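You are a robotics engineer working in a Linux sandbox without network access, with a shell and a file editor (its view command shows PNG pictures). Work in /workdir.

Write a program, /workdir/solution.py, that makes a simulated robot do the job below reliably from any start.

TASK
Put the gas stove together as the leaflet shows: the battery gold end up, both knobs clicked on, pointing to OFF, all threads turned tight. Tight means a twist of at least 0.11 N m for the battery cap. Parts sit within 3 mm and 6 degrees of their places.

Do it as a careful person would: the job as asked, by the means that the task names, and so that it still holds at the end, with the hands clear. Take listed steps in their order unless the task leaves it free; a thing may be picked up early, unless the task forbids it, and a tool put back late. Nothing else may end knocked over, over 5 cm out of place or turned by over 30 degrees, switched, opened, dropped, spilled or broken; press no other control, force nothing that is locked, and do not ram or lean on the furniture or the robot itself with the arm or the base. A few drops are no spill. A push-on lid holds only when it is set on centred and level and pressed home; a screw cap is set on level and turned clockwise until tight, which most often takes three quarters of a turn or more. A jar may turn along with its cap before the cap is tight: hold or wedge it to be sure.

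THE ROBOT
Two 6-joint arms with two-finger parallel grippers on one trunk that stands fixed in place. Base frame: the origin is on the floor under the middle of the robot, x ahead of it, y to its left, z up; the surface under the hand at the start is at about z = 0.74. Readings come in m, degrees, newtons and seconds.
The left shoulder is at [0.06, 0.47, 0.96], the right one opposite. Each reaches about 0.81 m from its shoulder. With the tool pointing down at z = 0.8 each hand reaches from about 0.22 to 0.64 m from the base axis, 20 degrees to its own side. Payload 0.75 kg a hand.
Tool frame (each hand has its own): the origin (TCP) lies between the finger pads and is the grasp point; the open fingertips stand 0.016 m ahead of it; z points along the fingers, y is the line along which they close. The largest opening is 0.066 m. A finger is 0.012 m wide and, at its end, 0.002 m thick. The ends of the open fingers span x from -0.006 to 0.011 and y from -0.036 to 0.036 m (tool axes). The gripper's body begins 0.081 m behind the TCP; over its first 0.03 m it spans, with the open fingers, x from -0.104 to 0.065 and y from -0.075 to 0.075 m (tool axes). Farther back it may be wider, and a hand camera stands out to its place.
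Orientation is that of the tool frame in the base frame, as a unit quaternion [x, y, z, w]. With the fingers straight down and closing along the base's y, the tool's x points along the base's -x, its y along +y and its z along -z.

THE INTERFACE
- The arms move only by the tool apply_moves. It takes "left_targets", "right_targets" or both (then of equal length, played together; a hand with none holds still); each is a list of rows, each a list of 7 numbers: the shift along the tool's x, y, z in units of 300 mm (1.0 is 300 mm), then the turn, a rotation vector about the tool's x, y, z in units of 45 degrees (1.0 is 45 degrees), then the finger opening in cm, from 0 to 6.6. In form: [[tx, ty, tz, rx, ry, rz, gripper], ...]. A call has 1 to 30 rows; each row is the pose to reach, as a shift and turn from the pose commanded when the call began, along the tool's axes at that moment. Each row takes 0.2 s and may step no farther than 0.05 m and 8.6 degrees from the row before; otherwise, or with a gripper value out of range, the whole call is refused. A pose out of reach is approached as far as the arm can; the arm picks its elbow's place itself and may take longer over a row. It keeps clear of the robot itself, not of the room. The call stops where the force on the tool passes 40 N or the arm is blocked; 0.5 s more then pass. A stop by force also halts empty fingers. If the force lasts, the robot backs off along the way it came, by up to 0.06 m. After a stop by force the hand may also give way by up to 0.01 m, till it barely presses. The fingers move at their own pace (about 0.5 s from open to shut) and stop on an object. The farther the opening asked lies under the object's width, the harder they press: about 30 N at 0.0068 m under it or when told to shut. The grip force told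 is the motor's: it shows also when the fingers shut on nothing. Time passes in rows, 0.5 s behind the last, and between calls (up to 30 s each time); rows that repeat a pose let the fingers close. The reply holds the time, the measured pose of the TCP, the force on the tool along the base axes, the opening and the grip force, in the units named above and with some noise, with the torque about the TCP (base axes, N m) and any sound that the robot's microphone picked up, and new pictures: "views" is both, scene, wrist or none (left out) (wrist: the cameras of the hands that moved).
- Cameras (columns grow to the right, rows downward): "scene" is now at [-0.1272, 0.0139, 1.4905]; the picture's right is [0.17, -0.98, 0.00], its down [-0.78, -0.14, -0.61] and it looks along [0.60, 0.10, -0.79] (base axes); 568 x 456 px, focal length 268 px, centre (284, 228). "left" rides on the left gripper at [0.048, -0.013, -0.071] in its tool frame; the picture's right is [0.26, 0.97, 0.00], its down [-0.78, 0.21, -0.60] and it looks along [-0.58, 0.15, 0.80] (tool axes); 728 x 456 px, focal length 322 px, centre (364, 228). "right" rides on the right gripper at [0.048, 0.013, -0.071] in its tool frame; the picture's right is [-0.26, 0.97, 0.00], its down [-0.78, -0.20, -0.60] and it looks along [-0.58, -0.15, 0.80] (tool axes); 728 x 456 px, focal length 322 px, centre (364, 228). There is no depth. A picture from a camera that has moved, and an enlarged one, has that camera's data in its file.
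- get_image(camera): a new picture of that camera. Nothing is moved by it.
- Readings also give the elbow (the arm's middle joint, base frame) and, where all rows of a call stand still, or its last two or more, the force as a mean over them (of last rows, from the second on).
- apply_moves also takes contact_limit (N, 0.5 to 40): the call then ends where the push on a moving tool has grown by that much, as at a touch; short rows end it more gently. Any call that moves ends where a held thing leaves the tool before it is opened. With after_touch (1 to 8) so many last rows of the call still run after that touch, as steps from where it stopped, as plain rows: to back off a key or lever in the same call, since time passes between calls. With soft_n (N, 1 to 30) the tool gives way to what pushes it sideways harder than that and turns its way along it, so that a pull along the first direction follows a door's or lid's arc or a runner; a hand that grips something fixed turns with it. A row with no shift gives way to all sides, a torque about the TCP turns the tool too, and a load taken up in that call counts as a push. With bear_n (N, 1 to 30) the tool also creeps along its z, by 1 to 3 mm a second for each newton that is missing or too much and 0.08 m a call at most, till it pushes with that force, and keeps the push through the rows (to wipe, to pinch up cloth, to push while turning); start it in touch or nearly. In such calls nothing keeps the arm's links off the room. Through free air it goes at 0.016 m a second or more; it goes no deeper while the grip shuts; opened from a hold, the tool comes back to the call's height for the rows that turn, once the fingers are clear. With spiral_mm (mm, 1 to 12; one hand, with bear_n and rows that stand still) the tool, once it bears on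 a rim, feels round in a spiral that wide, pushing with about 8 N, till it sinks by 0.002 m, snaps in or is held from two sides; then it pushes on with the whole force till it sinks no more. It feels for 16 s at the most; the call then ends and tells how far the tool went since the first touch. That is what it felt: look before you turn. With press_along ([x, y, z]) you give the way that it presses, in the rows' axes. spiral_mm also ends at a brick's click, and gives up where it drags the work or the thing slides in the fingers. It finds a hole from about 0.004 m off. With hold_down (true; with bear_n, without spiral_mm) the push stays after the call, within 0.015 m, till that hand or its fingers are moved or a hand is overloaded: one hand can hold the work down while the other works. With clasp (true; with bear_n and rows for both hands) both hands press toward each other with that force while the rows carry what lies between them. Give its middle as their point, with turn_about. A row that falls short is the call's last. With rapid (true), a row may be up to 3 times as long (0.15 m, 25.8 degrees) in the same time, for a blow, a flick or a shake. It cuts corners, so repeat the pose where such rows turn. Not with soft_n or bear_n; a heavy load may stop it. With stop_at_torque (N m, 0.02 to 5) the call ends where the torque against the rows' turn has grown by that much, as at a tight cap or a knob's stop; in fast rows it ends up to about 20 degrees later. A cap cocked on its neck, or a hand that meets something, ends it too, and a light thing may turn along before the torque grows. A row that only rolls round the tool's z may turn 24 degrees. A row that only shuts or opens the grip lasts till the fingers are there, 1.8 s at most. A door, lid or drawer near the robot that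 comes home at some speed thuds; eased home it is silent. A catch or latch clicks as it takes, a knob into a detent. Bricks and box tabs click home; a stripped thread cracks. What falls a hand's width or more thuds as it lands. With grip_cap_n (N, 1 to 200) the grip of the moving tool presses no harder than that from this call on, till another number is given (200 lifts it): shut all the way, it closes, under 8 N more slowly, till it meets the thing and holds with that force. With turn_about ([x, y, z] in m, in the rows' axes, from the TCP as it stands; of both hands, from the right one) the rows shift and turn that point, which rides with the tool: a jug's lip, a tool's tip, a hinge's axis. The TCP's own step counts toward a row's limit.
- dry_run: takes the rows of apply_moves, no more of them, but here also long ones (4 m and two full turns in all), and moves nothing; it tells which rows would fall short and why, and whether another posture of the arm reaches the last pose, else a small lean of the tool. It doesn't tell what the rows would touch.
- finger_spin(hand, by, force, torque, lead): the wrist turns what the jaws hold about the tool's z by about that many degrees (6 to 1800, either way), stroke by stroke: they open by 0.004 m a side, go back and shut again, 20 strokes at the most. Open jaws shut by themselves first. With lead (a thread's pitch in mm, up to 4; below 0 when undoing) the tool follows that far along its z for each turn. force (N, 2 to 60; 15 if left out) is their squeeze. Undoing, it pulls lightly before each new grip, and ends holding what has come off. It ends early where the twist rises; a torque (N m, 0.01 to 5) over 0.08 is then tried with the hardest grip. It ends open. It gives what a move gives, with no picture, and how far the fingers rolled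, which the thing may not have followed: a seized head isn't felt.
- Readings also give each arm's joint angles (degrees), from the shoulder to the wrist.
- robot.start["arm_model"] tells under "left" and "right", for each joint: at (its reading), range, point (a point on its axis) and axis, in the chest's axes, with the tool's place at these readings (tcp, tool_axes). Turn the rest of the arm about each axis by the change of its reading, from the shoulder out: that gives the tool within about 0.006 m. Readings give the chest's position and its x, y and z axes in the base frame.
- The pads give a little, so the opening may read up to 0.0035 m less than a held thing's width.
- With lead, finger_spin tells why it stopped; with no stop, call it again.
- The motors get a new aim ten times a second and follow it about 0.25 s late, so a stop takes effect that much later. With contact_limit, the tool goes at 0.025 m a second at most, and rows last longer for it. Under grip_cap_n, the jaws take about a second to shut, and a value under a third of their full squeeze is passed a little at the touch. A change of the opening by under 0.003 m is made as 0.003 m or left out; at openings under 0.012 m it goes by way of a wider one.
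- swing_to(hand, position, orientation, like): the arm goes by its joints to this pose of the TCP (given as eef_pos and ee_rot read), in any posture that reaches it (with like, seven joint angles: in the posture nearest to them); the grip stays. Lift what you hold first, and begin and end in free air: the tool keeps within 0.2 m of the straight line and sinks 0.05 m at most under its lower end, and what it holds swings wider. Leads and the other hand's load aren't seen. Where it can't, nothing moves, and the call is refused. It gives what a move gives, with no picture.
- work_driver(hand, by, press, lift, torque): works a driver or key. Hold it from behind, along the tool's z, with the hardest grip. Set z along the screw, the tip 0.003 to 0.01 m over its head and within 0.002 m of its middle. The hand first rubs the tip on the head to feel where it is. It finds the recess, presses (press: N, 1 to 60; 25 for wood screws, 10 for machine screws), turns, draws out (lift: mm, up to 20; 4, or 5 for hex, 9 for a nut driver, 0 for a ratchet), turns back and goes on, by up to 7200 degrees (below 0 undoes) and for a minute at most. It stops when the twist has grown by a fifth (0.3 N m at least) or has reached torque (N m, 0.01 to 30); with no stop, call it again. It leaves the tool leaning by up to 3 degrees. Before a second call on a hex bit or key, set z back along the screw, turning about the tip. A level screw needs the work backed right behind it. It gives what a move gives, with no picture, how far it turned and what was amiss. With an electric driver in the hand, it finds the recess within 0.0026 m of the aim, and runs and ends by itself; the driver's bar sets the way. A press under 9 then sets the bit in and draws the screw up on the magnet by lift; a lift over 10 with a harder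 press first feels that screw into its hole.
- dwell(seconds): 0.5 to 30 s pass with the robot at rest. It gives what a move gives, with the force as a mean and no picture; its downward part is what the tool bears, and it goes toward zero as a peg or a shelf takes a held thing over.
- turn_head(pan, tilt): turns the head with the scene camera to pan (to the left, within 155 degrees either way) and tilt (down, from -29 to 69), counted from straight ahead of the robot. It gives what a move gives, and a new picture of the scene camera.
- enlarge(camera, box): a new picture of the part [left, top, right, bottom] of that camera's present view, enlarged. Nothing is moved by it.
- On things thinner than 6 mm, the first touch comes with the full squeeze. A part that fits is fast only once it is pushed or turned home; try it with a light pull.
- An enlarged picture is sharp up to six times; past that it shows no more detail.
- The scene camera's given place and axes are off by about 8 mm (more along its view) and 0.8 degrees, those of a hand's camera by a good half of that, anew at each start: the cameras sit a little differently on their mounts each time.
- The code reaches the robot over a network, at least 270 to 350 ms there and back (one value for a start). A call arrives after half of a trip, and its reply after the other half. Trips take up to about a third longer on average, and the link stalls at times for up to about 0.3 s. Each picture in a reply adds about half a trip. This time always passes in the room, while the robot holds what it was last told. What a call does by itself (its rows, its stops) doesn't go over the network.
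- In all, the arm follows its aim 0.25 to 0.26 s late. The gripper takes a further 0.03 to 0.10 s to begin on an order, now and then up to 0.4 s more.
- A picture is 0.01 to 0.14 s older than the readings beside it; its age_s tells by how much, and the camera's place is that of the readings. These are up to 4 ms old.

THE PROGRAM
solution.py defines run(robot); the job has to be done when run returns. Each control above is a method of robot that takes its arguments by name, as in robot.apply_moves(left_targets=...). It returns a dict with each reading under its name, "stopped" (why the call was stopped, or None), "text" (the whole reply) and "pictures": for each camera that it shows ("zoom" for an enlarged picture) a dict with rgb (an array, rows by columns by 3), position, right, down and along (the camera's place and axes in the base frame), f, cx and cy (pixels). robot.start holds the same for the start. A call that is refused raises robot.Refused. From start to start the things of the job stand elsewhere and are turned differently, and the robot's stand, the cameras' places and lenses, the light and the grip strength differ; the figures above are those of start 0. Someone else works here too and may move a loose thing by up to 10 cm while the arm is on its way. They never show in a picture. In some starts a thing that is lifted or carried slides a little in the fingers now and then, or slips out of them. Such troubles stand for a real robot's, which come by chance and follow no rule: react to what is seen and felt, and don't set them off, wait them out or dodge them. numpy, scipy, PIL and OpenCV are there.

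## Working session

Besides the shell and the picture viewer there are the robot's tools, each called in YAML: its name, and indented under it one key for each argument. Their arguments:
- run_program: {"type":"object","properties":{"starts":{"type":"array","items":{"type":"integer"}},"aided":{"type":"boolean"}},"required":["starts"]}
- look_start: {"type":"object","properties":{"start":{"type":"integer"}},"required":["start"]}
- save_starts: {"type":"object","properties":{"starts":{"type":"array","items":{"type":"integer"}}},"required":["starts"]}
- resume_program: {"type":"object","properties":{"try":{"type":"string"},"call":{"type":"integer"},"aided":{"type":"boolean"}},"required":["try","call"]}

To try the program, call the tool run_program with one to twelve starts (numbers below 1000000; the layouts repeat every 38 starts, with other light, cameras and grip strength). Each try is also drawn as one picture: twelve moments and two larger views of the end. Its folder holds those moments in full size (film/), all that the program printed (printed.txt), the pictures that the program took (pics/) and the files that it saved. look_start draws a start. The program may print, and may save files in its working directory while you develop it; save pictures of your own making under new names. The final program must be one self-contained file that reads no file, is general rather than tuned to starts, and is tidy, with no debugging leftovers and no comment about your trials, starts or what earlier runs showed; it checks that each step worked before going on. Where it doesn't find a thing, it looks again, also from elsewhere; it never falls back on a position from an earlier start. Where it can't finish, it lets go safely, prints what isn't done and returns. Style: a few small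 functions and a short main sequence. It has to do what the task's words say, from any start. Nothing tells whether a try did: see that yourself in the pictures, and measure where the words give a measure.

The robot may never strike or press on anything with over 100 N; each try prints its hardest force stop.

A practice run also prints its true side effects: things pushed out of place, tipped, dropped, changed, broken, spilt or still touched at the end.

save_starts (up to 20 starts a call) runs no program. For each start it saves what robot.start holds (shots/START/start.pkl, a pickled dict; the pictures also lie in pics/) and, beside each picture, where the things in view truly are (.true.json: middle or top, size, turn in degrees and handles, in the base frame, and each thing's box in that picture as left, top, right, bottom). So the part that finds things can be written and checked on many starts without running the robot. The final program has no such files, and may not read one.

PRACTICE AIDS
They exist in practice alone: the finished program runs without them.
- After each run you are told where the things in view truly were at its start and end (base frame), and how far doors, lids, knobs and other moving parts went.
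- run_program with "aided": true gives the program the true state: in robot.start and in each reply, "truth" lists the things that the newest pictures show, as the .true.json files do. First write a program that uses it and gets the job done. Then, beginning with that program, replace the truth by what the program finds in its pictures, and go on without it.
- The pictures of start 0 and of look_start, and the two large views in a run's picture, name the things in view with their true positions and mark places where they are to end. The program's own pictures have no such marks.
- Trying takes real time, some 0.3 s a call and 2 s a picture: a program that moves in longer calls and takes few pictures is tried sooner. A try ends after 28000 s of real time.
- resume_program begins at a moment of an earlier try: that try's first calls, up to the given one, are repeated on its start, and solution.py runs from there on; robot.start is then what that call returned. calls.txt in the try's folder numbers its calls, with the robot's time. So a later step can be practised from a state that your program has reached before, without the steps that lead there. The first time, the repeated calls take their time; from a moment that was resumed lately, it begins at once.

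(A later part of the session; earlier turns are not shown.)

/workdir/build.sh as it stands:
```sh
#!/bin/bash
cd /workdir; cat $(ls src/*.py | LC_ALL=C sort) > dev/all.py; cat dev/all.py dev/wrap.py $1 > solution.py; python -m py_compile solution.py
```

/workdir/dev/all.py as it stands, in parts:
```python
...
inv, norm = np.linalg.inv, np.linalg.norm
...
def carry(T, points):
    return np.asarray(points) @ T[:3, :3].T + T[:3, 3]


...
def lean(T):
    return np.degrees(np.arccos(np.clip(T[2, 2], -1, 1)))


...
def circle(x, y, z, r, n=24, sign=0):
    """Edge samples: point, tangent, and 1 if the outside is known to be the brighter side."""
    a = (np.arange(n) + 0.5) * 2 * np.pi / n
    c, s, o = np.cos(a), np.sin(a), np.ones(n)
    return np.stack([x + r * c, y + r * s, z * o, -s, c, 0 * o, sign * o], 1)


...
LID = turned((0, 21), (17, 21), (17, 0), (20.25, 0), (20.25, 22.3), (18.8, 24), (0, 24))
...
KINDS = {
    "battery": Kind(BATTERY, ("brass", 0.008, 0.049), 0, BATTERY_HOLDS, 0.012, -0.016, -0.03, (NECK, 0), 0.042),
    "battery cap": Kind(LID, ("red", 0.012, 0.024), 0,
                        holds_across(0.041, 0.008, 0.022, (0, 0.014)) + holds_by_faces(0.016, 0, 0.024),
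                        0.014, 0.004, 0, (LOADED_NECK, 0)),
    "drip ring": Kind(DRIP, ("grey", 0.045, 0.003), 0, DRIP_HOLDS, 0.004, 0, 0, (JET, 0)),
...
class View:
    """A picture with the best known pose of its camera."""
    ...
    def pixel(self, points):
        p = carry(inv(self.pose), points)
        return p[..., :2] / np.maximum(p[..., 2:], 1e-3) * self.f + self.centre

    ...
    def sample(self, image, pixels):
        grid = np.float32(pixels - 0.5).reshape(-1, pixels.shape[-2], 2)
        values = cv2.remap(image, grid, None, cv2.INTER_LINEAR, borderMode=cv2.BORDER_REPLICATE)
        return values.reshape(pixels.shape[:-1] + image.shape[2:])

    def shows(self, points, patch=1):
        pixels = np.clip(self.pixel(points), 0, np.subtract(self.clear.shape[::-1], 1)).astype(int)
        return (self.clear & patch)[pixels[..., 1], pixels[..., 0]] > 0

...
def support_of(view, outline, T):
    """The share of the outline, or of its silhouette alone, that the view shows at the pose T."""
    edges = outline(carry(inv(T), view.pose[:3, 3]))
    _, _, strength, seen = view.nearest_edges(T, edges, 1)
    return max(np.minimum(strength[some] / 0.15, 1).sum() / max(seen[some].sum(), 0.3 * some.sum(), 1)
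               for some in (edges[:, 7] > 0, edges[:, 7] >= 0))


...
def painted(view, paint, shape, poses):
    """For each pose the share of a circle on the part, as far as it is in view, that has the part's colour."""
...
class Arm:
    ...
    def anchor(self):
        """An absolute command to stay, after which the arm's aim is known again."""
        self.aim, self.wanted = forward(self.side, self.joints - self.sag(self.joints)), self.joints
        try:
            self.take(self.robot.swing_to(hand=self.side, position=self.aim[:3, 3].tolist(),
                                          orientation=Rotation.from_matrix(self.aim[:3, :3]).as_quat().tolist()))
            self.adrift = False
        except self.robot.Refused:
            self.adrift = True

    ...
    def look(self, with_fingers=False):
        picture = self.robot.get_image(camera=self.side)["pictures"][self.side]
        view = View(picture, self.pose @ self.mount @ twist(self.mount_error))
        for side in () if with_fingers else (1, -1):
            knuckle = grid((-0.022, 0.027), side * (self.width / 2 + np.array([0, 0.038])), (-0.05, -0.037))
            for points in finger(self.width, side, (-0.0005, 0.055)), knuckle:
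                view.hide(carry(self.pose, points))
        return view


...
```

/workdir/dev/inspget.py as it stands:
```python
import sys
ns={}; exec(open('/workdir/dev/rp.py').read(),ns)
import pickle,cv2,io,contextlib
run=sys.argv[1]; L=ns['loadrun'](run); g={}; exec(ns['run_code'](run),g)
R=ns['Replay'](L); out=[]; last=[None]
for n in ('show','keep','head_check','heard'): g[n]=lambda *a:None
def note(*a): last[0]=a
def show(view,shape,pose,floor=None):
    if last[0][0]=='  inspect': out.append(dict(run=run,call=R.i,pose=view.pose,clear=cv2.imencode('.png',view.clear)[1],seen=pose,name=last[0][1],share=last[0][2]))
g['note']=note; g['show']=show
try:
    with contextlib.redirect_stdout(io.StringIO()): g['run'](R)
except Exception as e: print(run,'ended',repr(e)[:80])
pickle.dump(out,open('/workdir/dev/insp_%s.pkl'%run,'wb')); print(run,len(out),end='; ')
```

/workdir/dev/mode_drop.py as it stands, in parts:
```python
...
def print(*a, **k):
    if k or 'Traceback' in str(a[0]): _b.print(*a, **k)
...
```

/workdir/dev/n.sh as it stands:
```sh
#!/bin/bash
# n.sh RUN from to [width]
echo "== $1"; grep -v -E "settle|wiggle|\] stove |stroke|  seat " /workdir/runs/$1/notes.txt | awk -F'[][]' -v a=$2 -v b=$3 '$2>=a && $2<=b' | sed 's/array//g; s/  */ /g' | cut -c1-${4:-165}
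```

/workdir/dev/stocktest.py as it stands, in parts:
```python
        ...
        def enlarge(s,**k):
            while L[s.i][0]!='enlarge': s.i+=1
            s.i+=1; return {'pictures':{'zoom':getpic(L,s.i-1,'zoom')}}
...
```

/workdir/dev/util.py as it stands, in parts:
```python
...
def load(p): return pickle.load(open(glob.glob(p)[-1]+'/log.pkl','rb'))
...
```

run_program:
  starts: [157,161]
  aided: true

```text
start 157: the program ran to its end; ended at 1037 s after 627 calls; force stops 0; side effects: none; picture: runs/027_start157/film.png
truly, at the start (base frame, m): drip ring middle [0.414, -0.3, 0.748], turned -80.0 degrees; large burner base middle [0.262, -0.206, 0.752], turned 126.0 degrees; large flame ring middle [0.38, -0.461, 0.749], turned 47.0 degrees; large burner cap middle [0.283, -0.119, 0.748], turned -176.0 degrees; pan support middle [0.63, -0.363, 0.772], turned -159.0 degrees; drip ring middle [0.562, 0.563, 0.748], turned -119.0 degrees; small burner base middle [0.306, 0.399, 0.752], turned -152.0 degrees; small flame ring middle [0.607, 0.428, 0.749], turned 177.0 degrees; small burner cap middle [0.241, 0.224, 0.748], turned -78.0 degrees; pan support middle [0.755, 0.437, 0.772], turned -179.0 degrees; igniter battery middle [0.262, 0.482, 0.765], turned -161.0 degrees; stove knob middle [0.262, 0.073, 0.754], turned -61.0 degrees; stove knob middle [0.286, 0.136, 0.754], turned -119.0 degrees; battery cap middle [0.245, -0.054, 0.752], turned -94.0 degrees; gas stove middle [0.465, 0.089, 0.785], turned -90.0 degrees; stove leaflet middle [0.752, -0.007, 0.873], turned -98.0 degrees
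truly, at the end (base frame, m): drip ring middle [0.489, -0.036, 0.818], turned -31.0 degrees; large burner base middle [0.49, 0.235, 0.826], turned 105.0 degrees; large flame ring middle [0.491, 0.236, 0.84], turned 33.0 degrees; large burner cap middle [0.492, 0.236, 0.85], turned -180.0 degrees; pan support middle [0.49, -0.036, 0.835], turned -90.0 degrees; drip ring middle [0.491, 0.236, 0.818], turned -174.0 degrees; small burner base middle [0.489, -0.035, 0.826], turned -122.0 degrees; small flame ring middle [0.489, -0.035, 0.84], turned 163.0 degrees; small burner cap middle [0.489, -0.034, 0.85], turned -14.0 degrees; pan support middle [0.491, 0.236, 0.835], turned -90.0 degrees; stove knob middle [0.365, 0.039, 0.824], turned -89.0 degrees; stove knob middle [0.365, 0.161, 0.824], turned -91.0 degrees; battery cap middle [0.535, 0.1, 0.822], turned -2.0 degrees
battery cap: it is no longer as it was seen
battery cap: it is no longer as it was seen
battery cap: it is no longer as it was seen
The stove is put together.

start 161: the program ran to its end; ended at 1143 s after 690 calls; force stops 0; side effects: none; picture: runs/027_start161/film.png
truly, at the start (base frame, m): drip ring middle [0.522, -0.378, 0.748], turned -90.0 degrees; large burner base middle [0.542, -0.52, 0.752], turned 96.0 degrees; large flame ring middle [0.369, -0.298, 0.749], turned -144.0 degrees; large burner cap middle [0.38, -0.205, 0.748], turned -85.0 degrees; pan support middle [0.725, -0.444, 0.772], turned 29.0 degrees; drip ring middle [0.526, 0.481, 0.748], turned -112.0 degrees; small burner base middle [0.452, 0.323, 0.752], turned 39.0 degrees; small flame ring middle [0.378, 0.434, 0.749], turned -90.0 degrees; small burner cap middle [0.368, 0.278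, 0.748], turned 44.0 degrees; pan support middle [0.731, 0.39, 0.772], turned 167.0 degrees; igniter battery middle [0.389, 0.094, 0.765], turned -40.0 degrees; stove knob middle [0.369, -0.038, 0.754], turned 12.0 degrees; stove knob middle [0.376, 0.029, 0.754], turned 118.0 degrees; battery cap middle [0.364, -0.142, 0.752], turned 83.0 degrees; gas stove middle [0.565, -0.011, 0.785], turned -90.0 degrees
truly, at the end (base frame, m): drip ring middle [0.591, -0.134, 0.818], turned -41.0 degrees; large burner base middle [0.589, 0.135, 0.826], turned 170.0 degrees; large flame ring middle [0.589, 0.134, 0.84], turned -88.0 degrees; large burner cap middle [0.59, 0.134, 0.85], turned -30.0 degrees; pan support middle [0.59, -0.133, 0.835], turned 90.0 degrees; drip ring middle [0.591, 0.135, 0.818], turned -176.0 degrees; small burner base middle [0.59, -0.136, 0.826], turned 34.0 degrees; small flame ring middle [0.591, -0.135, 0.84], turned -148.0 degrees; small burner cap middle [0.59, -0.135, 0.85], turned 10.0 degrees; pan support middle [0.59, 0.134, 0.835], turned 90.0 degrees; stove knob middle [0.465, -0.061, 0.824], turned -90.0 degrees; stove knob middle [0.465, 0.061, 0.824], turned -91.0 degrees; battery cap middle [0.635, 0.0, 0.822], turned 75.0 degrees
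The stove is put together.
```

```bash
cd /workdir && export OMP_NUM_THREADS=1 && dev/n.sh 027_start157 80 175 200; awk 'NR>=196 && NR<=275 {printf "%d:%.1f ", $1, $2-p} {p=$2}' runs/026_start157/calls.txt; echo; sed -n '200,220p' runs/026_start157/calls.txt | awk '{printf "%s:%s ", $1,$4}'; ls runs/026_start157/film
```

```text
== 027_start157
[84] down [ 1.26 0.07 -1.39] [ 0. -0.5 1.6]
[85] down [ 1.11 0.52 -0.76] [-0.4 -1.3 1.2]
[91] sits battery 1.0 [-1.38 0.3 -0.01] lean 0.7 turn -0.0 25.98 -9.74
[91] TRUE [ 0.05 0.95 -0.01] 0 76.0
[97] plan battery cap left direct 2.2 (0, 0, 0) 10 [241.77 -54.57 740. ] 0 [532.61 97.4 810. ] 0
[99] inspect battery cap 0.34 [ 1.75 -0.19 0.33] turn [ 0.03 -0.01 0. ]
[99] TROUBLE battery cap it is no longer as it was seen
[110] leads []
[112] trace battery cap [241.77 -54.57 752. ] [(([242.17, -55.21, 751.98]), 0, 0.72, 21)]
[112] at [242.18 -55.21 751.98] 0.0
[112] plan battery cap left direct 2.8 (0, 0, 0) 20 [242.18 -55.21 739.98] 0 [532.61 97.4 810. ] 0
[115] inspect battery cap 0.4 [ 1.14 1.36 -0.48] turn [ 0.03 -0.09 0. ]
[115] TROUBLE battery cap it is no longer as it was seen
[126] leads []
[128] trace battery cap [242.18 -55.21 751.98] [(([242.04, -55.13, 751.97]), 0, 0.79, 23)]
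[128] at [242.04 -55.13 751.97] 0.0
[128] plan battery cap left direct 3.7 (0, 0, 0) 10 [242.04 -55.13 739.97] 0 [532.61 97.4 810. ] 0
[131] inspect battery cap 0.44 [1.24 0.52 0.11] turn [-0.02 -0.06 -0. ]
[131] TROUBLE battery cap it is no longer as it was seen
[142] leads []
[144] trace battery cap [242.04 -55.13 751.97] [(([242.06, -56.1 , 753.39]), 1, 0.69, 20)]
[144] at [242.2 -56.09 753.39] 0.0
[144] plan battery cap left direct 4.3 (0, 0, 0) 20 [242.2 -56.09 741.39] 0 [532.61 97.4 810. ] 0
[147] inspect battery cap 0.54 [ 0.79 2.04 -1.51] turn [ 0.01 -0.06 0. ]
[147] flipped 0.52 30.34 -3.41
[155] gripped 0.0394 [-0.54 -2.07 1.08]
[157] held 0.67 [ 1.22 0.03 -0.31] [ 0.7 -1.35 0. ]
[157] onto 0.77 [-0.44 0.35 0.21]
[164] down [1.6 0.88 4.51] [ 0.4 -0.1 4.6]
196:1.6 197:2.8 198:1.6 199:1.5 200:3.0 201:2.8 202:5.4 203:6.9 204:1.7 205:1.0 206:1.7 207:4.9 208:2.6 209:2.6 210:3.1 211:3.6 212:1.0 213:1.8 214:4.5 215:2.6 216:2.7 217:3.0 218:3.7 219:1.2 220:1.8 221:4.4 222:2.7 223:2.6 224:2.8 225:3.6 226:1.0 227:1.9 228:4.4 229:2.5 230:2.5 231:2.9 232:3.6 233:1.0 234:1.8 235:4.6 236:2.4 237:2.6 238:2.8 239:3.7 240:1.0 241:1.8 242:4.5 243:2.4 244:2.7 245:2.8 246:3.7 247:1.1 248:1.8 249:4.4 250:2.7 251:2.6 252:2.8 253:3.7 254:1.0 255:1.8 256:4.5 257:2.4 258:2.6 259:3.0 260:3.7 261:1.0 262:1.9 263:4.6 264:2.4 265:2.4 266:2.9 267:3.6 268:1.0 269:1.8 270:4.5 271:2.4 272:2.4 273:3.1 274:3.6 275:1.0 
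200:apply_moves 201:apply_moves 202:apply_moves 203:apply_moves 204:apply_moves 205:apply_moves 206:apply_moves 207:apply_moves 208:apply_moves 209:apply_moves 210:apply_moves 211:apply_moves 212:apply_moves 213:apply_moves 214:apply_moves 215:apply_moves 216:apply_moves 217:apply_moves 218:apply_moves 219:apply_moves 220:apply_moves 00_0s.png
01_47s.png
02_114s.png
03_193s.png
04_313s.png
05_482s.png
06_780s.png
07_966s.png
08_1195s.png
09_1480s.png
10_1825s.png
11_2198s.png
```

```bash
cd /workdir && grep -E "^\[[0-9]+\] (left|right|fingers|leaflet)" runs/027_start161/notes.txt | cut -c1-200; dev/n.sh 027_start161 55 135 170; awk '{printf "%s ", $4}' runs/026_start161/calls.txt | sed 's/apply_moves/m/g; s/get_image/I/g; s/enlarge/z/g; s/swing_to/S/g' | tr -d ' ' | cut -c1-420; ls runs/026_start161/pics | grep -E "(left|right).png" | sort -n | tr '\n' ' ' | sed 's/.png//g; s/_left/L/g; s/_right/R/g'
```

```text
[8] leaflet 0.99 [250.61   7.81 -68.39] -3.25
[10] fingers left 0.97 [-1.2   4.41 -0.2 ]
[30] left 10 [-0.03  0.22  0.07  2.22  0.99 -2.4 ] [-3.85 -1.75 -1.69] [-0.16  0.06  0.03] [565.56   6.88 810.  ]
[32] fingers right 0.97 [ 3.43  0.99 -3.56]
[52] right 10 [ 0.98 -0.13  0.12 -1.21 -1.12  1.81] [0.86 1.03 5.52] [ 0.11 -0.08 -0.06] [563.86   4.57 810.  ]
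== 027_start161
[64] found pan support 0.82 166.29 [ 727.45 -438.78 740. ]
[64] found pan support 0.83 166.07 [728.79 396.21 739.98]
[64] found drip ring 0.83 113.11 [ 523.25 -373.7 740.02]
[64] found drip ring 0.76 89.05 [521.46 485.65 740.01]
[64] found large base 0.87 71.18 [ 544.44 -515.46 740. ]
[64] found large flame ring 0.89 54.16 [ 369.91 -295.07 739.98]
[64] found small base 0.86 49.79 [447.92 326.56 740. ]
[64] found small flame ring 0.95 49.03 [373.72 437.56 739.98]
[64] found battery 0.83 36.24 [386.93 97.29 739.99]
[64] found battery cap 1.0 34.04 [ 364.03 -139.39 740. ]
[64] found knob 0.92 32.31 [368.08 -34.39 740. ]
[64] found large burner cap 1.0 30.61 [ 380.49 -201.75 740. ]
[64] found small burner cap 1.0 24.8 [364.12 280.92 740. ]
[64] found knob 0.93 23.52 [374.78 31.94 740. ]
[64] plan battery left direct 6.2 (0, 0, 0) 45 [386.93 97.29 739.99] 0 [633.85 5.09 780. ] 0
[66] inspect battery 0.91 [-0.77 -2.04 0.29] turn [ 0.06 -0.06 -0. ]
[66] flipped 0.0 29.85 26.7
[74] gripped 0.0249 [ 0.51 -0.03 -0.13]
[76] held 0.91 [-0.24 0.17 -0.34] [-0.15 -0.13 -0. ]
[76] onto 0.93 [-0.65 0.13 -0.59]
[82] down [-0.04 -0.66 2.36] [-0.7 -0.1 2.1]
[83] down [ 0.23 -1.21 2.94] [0.3 1. 2.2]
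[89] sits battery 0.91 [-1.02 -0.23 -0.01] lean 0.72 turn -0.0 22.43 -10.56
[89] TRUE [ 0.12 0.15 -0.03] 0 -73.0
[95] plan battery cap left direct 5.6 (0, 0, 0) 52 [ 364.03 -139.39 740. ] 0 [633.85 5.09 810. ] 0
[97] inspect battery cap 0.82 [-0.56 -1.85 1.98] turn [ 0.03 -0.13 0. ]
[97] flipped 0.72 24.93 -0.84
[103] gripped 0.0395 [0.02 0.2 0.1 ]
[105] held 0.68 [1.1 0.05 0.06] [-0.57 -0.22 -0. ]
[105] onto 0.77 [-0.44 -0.51 -1.12]
[109] down [ 1.05 -1.84 3.69] [-4. 4. 5.7]
SSmmIzzzmIImImImImImImImImImImmIImImImImImImImImImImzzzzzzzzzzzzmImmmmmmmmmmImmmmmmmmmmmzzzzzzzmImmmmmmImmmmmImmmmmmmmmmmmzzzzzzmImImImmmmmmImmmmmmmmmmmmmmmmmmmmmmmmmmmmmmmmmmmmmmmmmmmmmmmmmmmmmmmmmmmmmmmmmmmmmmmmmmmmmmmmmmmmmmmmmmmmmmmmmmmmmmmmmmmmmmmmmmmmmmmmmmmmmmmmmmmmmmmmmzzzzzzzmImmmmmmmmmmImmmmmmmmmmmmmmmmmmmmmmmmmmmmmmmmmmmmzzzzzzzmImmmmmmmmImmmmmmmmmmmmmmmmmmmmmmmmmmmmmmmmmmmzmmmmzzzzzzmImImImmmmmmImmmmmmmmm
000L 000R 012L 013L 015L 018L 020L 023L 025L 028L 030L 033L 035L 039R 040R 043R 045R 048R 051R 053R 056R 058R 061R 063R 081L 094L 118L 126L 133L 155R 158R 160R 168R 328L 339L 387R 396R 446R 448R 450R 458R 505R 507R 509R 516R 535R 542R 552L 567L 601L 628L 638L 648R 656R 680R 689R 700L 725R 727R 730L 755R 757R 760L 785R 787R 790L 815R 817R 820L 834L 859L 869L 879R 887R 909R 916R 925L 937L 971L 1004L 1025R 1027R 1029R 1032L 1044L 1081L 1091L 1101R 1108R 1129L 1143L 1162R 1170R 1191L 1203L 1236L 1271L 1292L 1294L 1296L 1310L 1345R 1353R 
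```

```bash
cd /workdir && cat runs/026_start161/pics/328_left.json; echo; python - <<'E'
import glob,json,numpy as np
np.set_printoptions(suppress=True,precision=3,linewidth=200)
for r in ('026_start161','027_start161'):
    print(r)
    for f in sorted(glob.glob('/workdir/runs/%s/pics/*_left.json'%r),key=lambda f:int(f.split('/')[-1].split('_')[0]))[12:26]:
        j=json.load(open(f)); 
        print(f.split('/')[-1][:4],[np.array(v) for k,v in j.items() if isinstance(v,list) and len(v)==3][0::3])
E
```

```text
{"position": [0.446, 0.4232, 0.9055], "right": [-0.0149, 0.9959, -0.0895], "down": [0.6573, 0.0771, 0.7497], "along": [0.7534, -0.0476, -0.6558], "f": 322.2, "cx": 364.0, "cy": 228.0, "age_s": 0.043}
026_start161
081_ [array([0.28 , 0.092, 0.845]), array([ 0.978,  0.081, -0.191])]
094_ [array([0.557, 0.053, 0.897]), array([ 0.842, -0.517, -0.154])]
118_ [array([ 0.264, -0.087,  0.811]), array([ 0.902, -0.427, -0.064])]
126_ [array([0.558, 0.057, 0.868]), array([ 0.856, -0.517, -0.023])]
133_ [array([ 0.283, -0.108,  0.806]), array([ 0.896, -0.444, -0.032])]
328_ [array([0.446, 0.423, 0.905]), array([ 0.753, -0.048, -0.656])]
339_ [array([0.504, 0.176, 0.923]), array([ 0.302, -0.723, -0.621])]
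552_ [array([ 0.312, -0.043,  0.874]), array([ 0.546, -0.758, -0.357])]
567_ [array([0.516, 0.171, 0.925]), array([ 0.861, -0.382, -0.337])]
601_ [array([0.516, 0.171, 0.927]), array([ 0.856, -0.384, -0.346])]
628_ [array([0.415, 0.35 , 0.898]), array([ 0.512, -0.394, -0.763])]
638_ [array([0.316, 0.135, 0.863]), array([ 0.598, -0.262, -0.757])]
700_ [array([ 0.29 , -0.052,  0.874]), array([ 0.543, -0.758, -0.361])]
730_ [array([ 0.315, -0.047,  0.888]), array([ 0.315, -0.8  , -0.51 ])]
027_start161
081_ [array([0.28 , 0.091, 0.845]), array([ 0.979,  0.076, -0.19 ])]
093_ [array([0.56 , 0.052, 0.901]), array([ 0.842, -0.52 , -0.142])]
118_ [array([ 0.265, -0.087,  0.811]), array([ 0.903, -0.426, -0.06 ])]
127_ [array([0.557, 0.057, 0.87 ]), array([ 0.861, -0.508, -0.025])]
270_ [array([0.445, 0.425, 0.897]), array([ 0.734, -0.038, -0.679])]
279_ [array([0.501, 0.176, 0.91 ]), array([ 0.29 , -0.69 , -0.663])]
345_ [array([ 0.308, -0.041,  0.859]), array([ 0.534, -0.749, -0.392])]
352_ [array([0.513, 0.174, 0.904]), array([ 0.839, -0.366, -0.403])]
374_ [array([0.414, 0.352, 0.887]), array([ 0.49 , -0.38 , -0.785])]
383_ [array([0.312, 0.138, 0.851]), array([ 0.546, -0.231, -0.805])]
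444_ [array([ 0.288, -0.049,  0.86 ]), array([ 0.531, -0.753, -0.389])]
453_ [array([0.503, 0.154, 0.912]), array([ 0.839, -0.372, -0.398])]
477_ [array([0.332, 0.428, 0.885]), array([ 0.6  ,  0.065, -0.797])]
485_ [array([0.314, 0.138, 0.846]), array([ 0.552, -0.241, -0.798])]
```

```bash
cd /workdir && grep -l STOPPED runs/02[0-4]*/notes.txt runs/019*/notes.txt | wc -l; python - <<'E'
# how far the parked pose is off before and after each kind of stop
import glob,pickle,numpy as np
from scipy.spatial.transform import Rotation as R
np.set_printoptions(suppress=True,precision=1,linewidth=200)
for d in sorted(glob.glob('/workdir/runs/0[12][0-9]_*')):
    if int(d.split('/')[-1][:3])<19: continue
    try: L=pickle.load(open(d+'/log.pkl','rb'))
    except Exception: continue
    st=[(i,'left' if 'left_targets' in kw else 'right',r['stopped']) for i,(n,kw,r) in enumerate(L) if r.get('stopped')]
    for i,side,why in st:
        P=[(j,np.array(r[side+'_eef_pos']),R.from_quat(r[side+'_ee_rot'])) for j,(n,kw,r) in enumerate(L) if side+'_targets' in kw and r[side+'_eef_pos'][2]>1.09 and abs(abs(r[side+'_eef_pos'][1])-.47)<.03]
        a=[p for p in P if p[0]<i]; b=[p for p in P if p[0]>i]
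        if a and b: print(d[-12:],i,side,'force' if 'force' in why else 'slip' if 'left the tool' in why else why[:60],(b[0][1]-a[-1][1])*1e3,np.degrees((a[-1][2].inv()*b[0][2]).as_rotvec()))
E
```

```text
13
019_start102 187 left slip [-3.9  3.   6. ] [ 0.9 -1.6  0.2]
019_start103 69 left slip [-1.9 -1.6  2.3] [ 1.1 -1.4  0.9]
/019_start97 493 left slip [-2.   5.9  0.1] [-0.2 -1.7 -0.2]
/019_start98 385 left slip [-6.   0.   1.6] [-0.6 -1.6  0.1]
020_start103 360 right slip [-6.1 -2.7  7.1] [-1.5 -2.3  0. ]
020_start106 379 left slip [ 0.6  5.1 -2.1] [ 1.7 -0.7 -0.2]
021_start103 69 left slip [-1.8 -2.8  3.6] [ 1.3 -1.3  1. ]
022_start103 69 left slip [-2.  -2.5  3.9] [ 1.2 -1.6  1.1]
023_start113 74 left slip [1.7 5.6 0.4] [ 0.8 -0.1 -0.9]
023_start114 644 left force [ 1.8  3.1 -0.3] [ 0.6 -0.1  0.7]
024_start120 339 left slip [-3.3  3.5 -0.2] [ 0.8 -1.2  0.5]
024_start120 573 right slip [-2.6 -2.4  0.6] [-1.4 -1.5 -0.3]
024_start120 620 right slip [1.3 0.  1.1] [ 0.5 -0.1  0.2]
024_start148 68 left slip [ 2.3  2.7 -4.5] [ 2.3 -0.3  0.5]
024_start148 615 left slip [-0.2 -0.1  2. ] [-1.3  0.8 -0.6]
024_start152 403 left slip [ 0.3  3.5 -3.6] [ 1.3 -0.1 -0.3]
025_start148 68 left slip [ 2.3  2.7 -4.5] [ 2.3 -0.3  0.5]
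025_start148 615 left slip [0.1 0.4 2.4] [-1.3  0.5 -0.8]
```

```bash
cd /workdir && export OMP_NUM_THREADS=1 && cat > dev/t1.py <<'E'
import sys,pickle,glob
ns={}; exec(open('/workdir/dev/rp.py').read(),ns)
exec(open('/workdir/dev/all.py').read())
np.set_printoptions(suppress=True,linewidth=200,precision=2)
E=pickle.load(open('/workdir/dev/insp_027_start157.pkl','rb')); L=ns['loadrun'](E[0]['run'])
for e in E:
    if e['name']!='battery cap': continue
    view=View(ns['getpic'](L,e['call']),e['pose']); view.clear=cv2.imdecode(e['clear'],0); kind=KINDS[e['name']]; T=e['seen']
    print(e['call'],'share',round(e['share'],2),'edges',round(support_of(view,LID.outline,T),2),'top',painted(view,kind.paint,LID,[T]),'wall',painted(view,('red',LID.radius-.0005,.011),LID,[T]))
    for r,h in ((.012,.024),(LID.radius-.0005,.011)):
        t=view.sample(view.tone,view.pixel(carry(T,circle(0,0,h,r,12)[:,:3])))+.1; print('   ',t[:,0]/t[:,1])
E
timeout 500 python dev/inspget.py 027_start157; python dev/t1.py
cat > solution.py <<'E'
def run(robot):
    print(robot.start["text"][:900])
    print([(t["name"], t["centre"], t.get("tilt")) for t in robot.start.get("truth", []) if "batt" in t["name"]])
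    r = robot.get_image(camera="left")
    print([(t["name"], t["centre"], t.get("tilt")) for t in r.get("truth", []) if "batt" in t["name"]])
    robot.enlarge(camera="scene", box=[230, 170, 340, 260])
E
```

```text
027_start157 19; 99 share 0.34 edges 0.81 top [0.25] wall [0.17]
    [1.29 1.29 1.32 1.35 1.37 1.41 1.44 1.4  1.32 1.26 1.26 1.28]
    [1.28 1.31 1.34 1.48 1.16 1.24 1.32 1.24 1.12 1.49 1.25 1.27]
115 share 0.4 edges 0.79 top [0.] wall [0.25]
    [1.18 1.17 1.2  1.24 1.28 1.29 1.3  1.3  1.29 1.28 1.26 1.22]
    [1.2  1.2  1.26 1.64 1.26 1.37 1.42 1.28 1.09 1.73 1.29 1.24]
131 share 0.44 edges 0.79 top [0.33] wall [0.08]
    [1.27 1.29 1.32 1.35 1.4  1.43 1.47 1.42 1.32 1.26 1.25 1.27]
    [1.27 1.3  1.35 1.57 1.16 1.24 1.34 1.22 1.12 1.36 1.25 1.26]
147 share 0.54 edges 0.81 top [0.] wall [0.33]
    [1.2  1.2  1.23 1.27 1.3  1.32 1.31 1.31 1.3  1.3  1.28 1.24]
    [1.22 1.22 1.28 1.59 1.26 1.39 1.39 1.25 1.08 1.45 1.3  1.26]
```

resume_program:
  try: "026_start157"
  call: 199
  aided: true

```text
start 157: the program ran to its end; ended at 379 s after 2 calls; force stops 0; side effects: gs lid is still touched; picture: runs/028_start157/film.png
truly, at the start (base frame, m): drip ring middle [0.414, -0.3, 0.748], turned -80.0 degrees; large burner base middle [0.262, -0.206, 0.752], turned 126.0 degrees; large flame ring middle [0.38, -0.461, 0.749], turned 47.0 degrees; large burner cap middle [0.283, -0.119, 0.748], turned -176.0 degrees; pan support middle [0.63, -0.363, 0.772], turned -159.0 degrees; drip ring middle [0.562, 0.563, 0.748], turned -119.0 degrees; small burner base middle [0.306, 0.399, 0.752], turned -152.0 degrees; small flame ring middle [0.607, 0.428, 0.749], turned 177.0 degrees; small burner cap middle [0.241, 0.224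, 0.748], turned -78.0 degrees; pan support middle [0.755, 0.437, 0.772], turned -179.0 degrees; igniter battery middle [0.262, 0.482, 0.765], turned -161.0 degrees; stove knob middle [0.262, 0.073, 0.754], turned -61.0 degrees; stove knob middle [0.286, 0.136, 0.754], turned -119.0 degrees; battery cap middle [0.245, -0.054, 0.752], turned -94.0 degrees; gas stove middle [0.465, 0.089, 0.785], turned -90.0 degrees; stove leaflet middle [0.752, -0.007, 0.873], turned -98.0 degrees
truly, at the end (base frame, m): drip ring middle [0.414, -0.3, 0.748], turned -80.0 degrees; large burner base middle [0.262, -0.206, 0.752], turned 126.0 degrees; large flame ring middle [0.38, -0.461, 0.749], turned 47.0 degrees; large burner cap middle [0.283, -0.119, 0.748], turned -176.0 degrees; pan support middle [0.63, -0.363, 0.772], turned -159.0 degrees; drip ring middle [0.562, 0.563, 0.748], turned -119.0 degrees; small burner base middle [0.306, 0.399, 0.752], turned -152.0 degrees; small flame ring middle [0.607, 0.428, 0.749], turned 177.0 degrees; small burner cap middle [0.241, 0.224, 0.748], turned -78.0 degrees; pan support middle [0.755, 0.437, 0.772], turned -179.0 degrees; stove knob middle [0.262, 0.073, 0.754], turned -61.0 degrees; stove knob middle [0.286, 0.136, 0.754], turned -119.0 degrees; battery cap middle [0.534, 0.1, 0.828], turned -15.0 degrees; gas stove middle [0.465, 0.089, 0.785], turned -90.0 degrees; stove leaflet middle [0.752, -0.007, 0.873], turned -98.0 degrees
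t: 377.9
left_eef_pos: [0.5301, 0.1026, 0.8395]
left_ee_rot: [0.746, -0.605, 0.243, 0.135]
left_wrist_force: [-1.0, 0.9, 5.5]
left_mean force: [-1.22, 0.64, 5.42]
left_wrist_torque: [0.04, 0.04, 0.1]
left_width: 0.0394
left_grip_force: 32.3
left_joint angles: [31.9, 40.9, 0.0, 76.8, 29.9, 39.2, 114.2]
left_elbow: [0.2649, 0.342, 1.148]
right_eef_pos: [0.3103, -0.466, 1.1282]
right_ee_rot: [0.01, 1.0, 0.008, 0.02]
right_wrist_force: [-0.6, 0.5, 0.4]
right_mean force: [-0.7, 0.21, -0.45]
right_wrist_torque: [0.01, 0.0, -0.02]
right_width: 0.066
right_grip_force: 0.1
right_joint angles: [0.2, -20.7, 0.0, 98.0, 0.9, 100.4, 1.5]
right_elbow: [0.0099, -0.4698, 1.2621]
left joints allow a turn about the tool's z of: [290.0, -60.0]
chest position: [-0.0001, 0.0001, 0.9601]
chest axes: [[1.0, 0.0, 0.0001], [0.0, 1.0, 0.0], [-0.0001, 0.0, 1.0]]
head pan, tilt: [0.7, 44.5]
[('igniter battery', [0.536, 0.1, 0.805], 0), ('battery cap', [0.534, 0.098, 0.83], 9)]
[('igniter battery', [0.536, 0.1, 0.805], 0), ('battery cap', [0.534, 0.098, 0.83], 9)]
```

resume_program:
  try: "026_start157"
  call: 202
  aided: true

```text
start 157: the program ran to its end; ended at 390 s after 2 calls; force stops 0; side effects: gs lid is still touched; picture: runs/029_start157/film.png
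truly, at the start (base frame, m): drip ring middle [0.414, -0.3, 0.748], turned -80.0 degrees; large burner base middle [0.262, -0.206, 0.752], turned 126.0 degrees; large flame ring middle [0.38, -0.461, 0.749], turned 47.0 degrees; large burner cap middle [0.283, -0.119, 0.748], turned -176.0 degrees; pan support middle [0.63, -0.363, 0.772], turned -159.0 degrees; drip ring middle [0.562, 0.563, 0.748], turned -119.0 degrees; small burner base middle [0.306, 0.399, 0.752], turned -152.0 degrees; small flame ring middle [0.607, 0.428, 0.749], turned 177.0 degrees; small burner cap middle [0.241, 0.224, 0.748], turned -78.0 degrees; pan support middle [0.755, 0.437, 0.772], turned -179.0 degrees; igniter battery middle [0.262, 0.482, 0.765], turned -161.0 degrees; stove knob middle [0.262, 0.073, 0.754], turned -61.0 degrees; stove knob middle [0.286, 0.136, 0.754], turned -119.0 degrees; battery cap middle [0.245, -0.054, 0.752], turned -94.0 degrees; gas stove middle [0.465, 0.089, 0.785], turned -90.0 degrees; stove leaflet middle [0.752, -0.007, 0.873], turned -98.0 degrees
truly, at the end (base frame, m): drip ring middle [0.414, -0.3, 0.748], turned -80.0 degrees; large burner base middle [0.262, -0.206, 0.752], turned 126.0 degrees; large flame ring middle [0.38, -0.461, 0.749], turned 47.0 degrees; large burner cap middle [0.283, -0.119, 0.748], turned -176.0 degrees; pan support middle [0.63, -0.363, 0.772], turned -159.0 degrees; drip ring middle [0.562, 0.563, 0.748], turned -119.0 degrees; small burner base middle [0.306, 0.399, 0.752], turned -152.0 degrees; small burner cap middle [0.241, 0.224, 0.748], turned -78.0 degrees; pan support middle [0.755, 0.437, 0.772], turned -179.0 degrees; igniter battery middle [0.522, 0.11, 0.805], turned 62.0 degrees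; stove knob middle [0.262, 0.073, 0.754], turned -61.0 degrees; stove knob middle [0.286, 0.136, 0.754], turned -119.0 degrees; battery cap middle [0.462, 0.151, 0.834], turned -121.0 degrees; gas stove middle [0.453, 0.096, 0.785], turned -88.0 degrees; stove leaflet middle [0.752, -0.007, 0.873], turned -98.0 degrees
t: 389.1
left_eef_pos: [0.46, 0.1523, 0.8417]
left_ee_rot: [0.078, 0.96, -0.017, -0.269]
left_wrist_force: [-9.8, 6.6, 0.2]
left_wrist_torque: [-0.06, -0.01, 0.09]
left_width: 0.0388
left_grip_force: 30.5
left_joint angles: [32.4, 65.0, 0.0, 28.8, 17.0, 112.6, 25.9]
left_elbow: [0.3108, 0.311, 1.0329]
right_eef_pos: [0.3104, -0.4662, 1.128]
right_ee_rot: [0.01, 1.0, 0.008, 0.02]
right_wrist_force: [-0.2, 0.3, -0.2]
right_wrist_torque: [0.0, 0.0, 0.0]
right_width: 0.066
right_grip_force: 0.1
right_joint angles: [0.2, -20.7, 0.0, 98.0, 0.9, 100.4, 1.5]
right_elbow: [0.0099, -0.4701, 1.2621]
left joints allow a turn about the tool's z of: [200.0, -150.0]
chest position: [0.0, 0.0001, 0.9601]
chest axes: [[1.0, 0.0, 0.0], [0.0, 1.0, 0.0], [0.0, 0.0, 1.0]]
head pan, tilt: [0.7, 44.5]
[('battery cap', [0.462, 0.151, 0.834], 43)]
[('igniter battery', [0.522, 0.11, 0.805], 0), ('battery cap', [0.462, 0.151, 0.834], 43)]
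```

```bash
cd /workdir && export OMP_NUM_THREADS=1 && ./build.sh && cat > dev/t2.py <<'E'
import sys,pickle,glob
ns={}; exec(open('/workdir/dev/rp.py').read(),ns)
exec(open('/workdir/dev/all.py').read())
np.set_printoptions(suppress=True,linewidth=200,precision=2)
R={}
for f in sorted(glob.glob('/workdir/dev/insp_0*.pkl')):
    E=pickle.load(open(f,'rb')); L=ns['loadrun'](E[0]['run'])
    for e in E:
        if e['share']<.3 or lean(e['seen'])>5: continue
        view=View(ns['getpic'](L,e['call']),e['pose']); view.clear=cv2.imdecode(e['clear'],0); kind=KINDS[e['name']]; T=e['seen']
        for n,(r,h) in ((e['name'],kind.paint[1:]),('around',(kind.shape.radius+.015,0))):
            P=carry(T,circle(0,0,h,r,12)[:,:3]); s=view.shows(P)
            if s.sum()<3: continue
            t=view.sample(view.tone,view.pixel(P))[s]+.1
            col=painted(view,kind.paint,kind.shape,[T])[0]
            R.setdefault(n,[]).append((np.median(t[:,0]/t[:,1]),np.median(t[:,0]*t[:,2]/t[:,1]**2),np.median(t[:,1]/t[:,2]),col,e['share']))
for n,a in R.items():
    a=np.array(a); print('%-17s'%n,len(a),'R/G',np.quantile(a[:,0],[0,.5,1]),'RB/GG',np.quantile(a[:,1],[0,.5,1]),'G/B',np.quantile(a[:,2],[0,.5,1]),'col',np.sort(a[:,3])[:3],'share',np.sort(a[:,4])[:3])
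E
python dev/t2.py; echo; grep -h "  inspect" runs/019*/notes.txt runs/02[0-4]*/notes.txt | sed -E 's/.*inspect ([a-z ]+) ([0-9.]+) .*/\2 \1/' | sort -n | head -24 | tr '\n' ';'
```

```text
battery           10 R/G [1.11 1.13 1.17] RB/GG [0.6  0.68 0.76] G/B [1.5  1.71 1.93] col [0.92 1.   1.  ] share [0.84 0.86 0.87]
around            182 R/G [0.98 1.02 1.07] RB/GG [0.91 0.94 0.99] G/B [1.01 1.08 1.13] col [0. 0. 0.] share [0.34 0.4  0.44]
battery cap       14 R/G [1.27 1.6  1.76] RB/GG [1.28 1.49 1.65] G/B [0.98 1.07 1.11] col [0.   0.   0.25] share [0.34 0.4  0.44]
drip ring         19 R/G [0.97 1.01 1.02] RB/GG [0.94 0.97 0.98] G/B [1.01 1.04 1.08] col [1. 1. 1.] share [0.66 0.66 0.67]
large base        14 R/G [0.97 0.99 1.02] RB/GG [0.95 0.98 0.99] G/B [0.99 1.02 1.04] col [0.83 1.   1.  ] share [0.7  0.75 0.76]
small base        15 R/G [0.97 1.   1.02] RB/GG [0.95 0.98 1.01] G/B [0.99 1.03 1.05] col [1. 1. 1.] share [0.67 0.75 0.77]
large flame ring  19 R/G [1.11 1.15 1.18] RB/GG [0.59 0.62 0.68] G/B [1.67 1.84 1.92] col [1. 1. 1.] share [0.83 0.83 0.84]
small flame ring  14 R/G [1.07 1.14 1.18] RB/GG [0.63 0.7  0.74] G/B [1.52 1.64 1.84] col [0.67 0.75 0.75] share [0.85 0.87 0.88]
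large burner cap  16 R/G [0.97 1.02 1.03] RB/GG [0.96 0.98 1.02] G/B [0.99 1.03 1.06] col [1. 1. 1.] share [0.76 0.86 0.89]
small burner cap  24 R/G [0.97 1.   1.03] RB/GG [0.95 0.98 1.01] G/B [0.98 1.02 1.05] col [0.   0.08 0.67] share [0.68 0.74 0.77]
pan support       19 R/G [0.96 1.   1.04] RB/GG [0.92 0.95 1.  ] G/B [1.01 1.05 1.07] col [1. 1. 1.] share [0.8  0.81 0.83]
knob              18 R/G [0.97 1.01 1.03] RB/GG [0.95 0.99 1.01] G/B [0.98 1.02 1.07] col [0.92 0.92 0.92] share [0.7  0.81 0.82]

0.0 battery;0.0 battery;0.0 battery cap;0.0 knob;0.0 knob;0.0 knob;0.0 knob;0.0 knob;0.0 knob;0.0 knob;0.0 knob;0.0 knob;0.0 knob;0.0 large burner cap;0.0 small burner cap;0.0 small burner cap;0.0 small flame ring;0.0008 knob;0.0437 small base;0.45 small burner cap;0.54 small burner cap;0.57 small burner cap;0.58 drip ring;0.61 battery cap;
```

```bash
cd /workdir && sed -n 104,114p runs/026_start161/calls.txt | tr '\n' ';'; echo; python - <<'E'
import glob,pickle,numpy as np
W=[]
for d in sorted(glob.glob('/workdir/runs/0[12][0-9]_*')):
    if int(d.split('/')[-1][:3])<16: continue
    try: L=pickle.load(open(d+'/log.pkl','rb'))
    except Exception: continue
    w=[r[('left' if 'left_targets' in kw else 'right')+'_width'] for n,kw,r in L if kw.get('grip_cap_n')==28]
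    if w: W.append((min(w),max(w),len(w),d[-12:]))
print(sorted(W)[:4]); print(sorted(W,key=lambda e:-e[1])[:6]); print(sorted(e[2] for e in W))
E
cat > solution.py <<'E'
def run(robot):
    print(robot.start["text"][:330], robot.start["text"][-420:])
    r = robot.get_image(camera="left")
    print([(t["name"], t["centre"], t.get("tilt")) for t in r.get("truth", []) if "batt" in t["name"]])
E
```

```text
104 182.4 s get_image;105 183.8 s apply_moves;106 184.9 s apply_moves;107 185.9 s apply_moves;108 188.6 s apply_moves;109 193.1 s apply_moves;110 193.4 s get_image;111 195.0 s apply_moves;112 196.3 s apply_moves;113 198.1 s apply_moves;114 199.3 s apply_moves;
[(0.0391, 0.0394, 8, '020_start105'), (0.0391, 0.0394, 8, 's/018_start0'), (0.0391, 0.0394, 13, '023_start111'), (0.0391, 0.0396, 7, '/017_start11')]
[(0.0396, 0.04, 22, '/016_start93'), (0.0394, 0.04, 18, 's/017_start6'), (0.0392, 0.04, 24, 's/018_start6'), (0.0392, 0.04, 14, '/019_start98'), (0.0396, 0.0399, 12, '/017_start13'), (0.0393, 0.0399, 12, 's/017_start4')]
[7, 7, 7, 7, 7, 7, 7, 8, 8, 8, 8, 8, 8, 10, 10, 10, 10, 11, 11, 11, 11, 11, 11, 11, 12, 12, 12, 12, 12, 12, 13, 14, 14, 14, 14, 14, 15, 15, 16, 16, 17, 17, 18, 18, 21, 22, 22, 24, 27]
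```

resume_program:
  try: "026_start161"
  call: 108
  aided: true

```text
start 161: the program ran to its end; ended at 189 s after 1 calls; force stops 1, the hardest at 40 N; side effects: gs lid is still touched; picture: runs/030_start161/film.png
truly, at the start (base frame, m): drip ring middle [0.522, -0.378, 0.748], turned -90.0 degrees; large burner base middle [0.542, -0.52, 0.752], turned 96.0 degrees; large flame ring middle [0.369, -0.298, 0.749], turned -144.0 degrees; large burner cap middle [0.38, -0.205, 0.748], turned -85.0 degrees; pan support middle [0.725, -0.444, 0.772], turned 29.0 degrees; drip ring middle [0.526, 0.481, 0.748], turned -112.0 degrees; small burner base middle [0.452, 0.323, 0.752], turned 39.0 degrees; small flame ring middle [0.378, 0.434, 0.749], turned -90.0 degrees; small burner cap middle [0.368, 0.278, 0.748], turned 44.0 degrees; pan support middle [0.731, 0.39, 0.772], turned 167.0 degrees; igniter battery middle [0.389, 0.094, 0.765], turned -40.0 degrees; stove knob middle [0.369, -0.038, 0.754], turned 12.0 degrees; stove knob middle [0.376, 0.029, 0.754], turned 118.0 degrees; battery cap middle [0.364, -0.142, 0.752], turned 83.0 degrees; gas stove middle [0.565, -0.011, 0.785], turned -90.0 degrees
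truly, at the end (base frame, m): drip ring middle [0.522, -0.378, 0.748], turned -90.0 degrees; large burner base middle [0.542, -0.52, 0.752], turned 96.0 degrees; large flame ring middle [0.369, -0.298, 0.749], turned -144.0 degrees; large burner cap middle [0.38, -0.205, 0.748], turned -85.0 degrees; pan support middle [0.725, -0.444, 0.772], turned 29.0 degrees; drip ring middle [0.526, 0.481, 0.748], turned -112.0 degrees; small burner base middle [0.452, 0.323, 0.752], turned 39.0 degrees; small flame ring middle [0.378, 0.434, 0.749], turned -90.0 degrees; small burner cap middle [0.368, 0.278, 0.748], turned 44.0 degrees; pan support middle [0.731, 0.39, 0.772], turned 167.0 degrees; stove knob middle [0.369, -0.038, 0.754], turned 12.0 degrees; stove knob middle [0.376, 0.029, 0.754], turned 118.0 degrees; battery cap middle [0.634, 0.0, 0.826], turned 79.0 degrees; gas stove middle [0.565, -0.011, 0.785], turned -90.0 degrees; stove leaflet middle [0.912, 0.002, 0.873], turned -93.0 degrees
t: 188.6
left_eef_pos: [0.6315, 0.007, 0.8433]
left_ee_rot: [0.303, 0.842, -0.152, 0.42]
left_wrist_force: [-0.4, -0.7, -2.0]
left_wrist_torque: [0.05, -0.09, -0.02]
left_width: 0.0397
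left_grip_force: 29.7
left_joint angles: [38.9, 60.5, 0.0, 47.4, 1.7, 19.0, -2.0]
left_elbow: [0.2859, 0.2878, 1.0561]
right_eef_pos: [0.2956, -0 0.469, 1.261]
left joints allow a turn about the tool's z of: [170.0, -180.0]
chest position: [0.0002, -0.0002, 0.96]
chest axes: [[1.0, 0.0, -0.0002], [0.0, 1.0, 0.0001], [0.0002, -0.0001, 1.0]]
head pan, tilt: [1.9, 40.8]
stops so far: 1, the hardest at 40 N
stopped in row 8 (left hand): the force on the tool passed its limit at 40 N (the readings are from after the stop); the commanded pose is now the measured one
[('igniter battery', [0.634, 0.001, 0.805], 0), ('battery cap', [0.634, 0.0, 0.826], 0)]
```

```bash
cd /workdir && python - <<'E'
import pickle
L=pickle.load(open('/workdir/runs/027_start161/log.pkl','rb'))
for i in (107,108,109,110,111): r=L[i][2]; print(i,r['left_eef_pos'],r['left_ee_rot'],r['left_wrist_force'],r['left_joint angles'] if 'left_joint angles' in r else '')
E
export OMP_NUM_THREADS=1; ls runs/030_start161/pics | tail -4
```

```text
107 [0.6297, 0.0078, 0.8603] [0.304, 0.844, -0.148, 0.417] [-6.8, 5.5, 2.3] [39.0, 58.6, 0.0, 47.5, 0.9, 21.4, -1.4]
108 [0.6299, 0.0073, 0.8563] [0.304, 0.843, -0.149, 0.418] [-7.7, 6.2, 1.3] [39.0, 59.0, 0.0, 47.5, 0.9, 20.8, -1.4]
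109 [0.6311, 0.0061, 0.8469] [0.305, 0.84, -0.15, 0.423] [-4.0, 4.0, 5.7] [39.0, 60.2, 0.0, 47.5, 1.1, 19.1, -1.8]
110 [0.6314, 0.0062, 0.8469] [0.304, 0.84, -0.15, 0.423] [-3.9, 4.3, 6.4] [39.0, 60.2, 0.0, 47.5, 1.1, 19.0, -1.8]
111 [0.6345, 0.0089, 0.845] [0.472, 0.757, -0.227, 0.39] [-9.7, 6.2, 3.2] [32.6, 66.5, 0.0, 35.4, 42.3, 36.2, -56.7]
133_left.json
133_left.png
```

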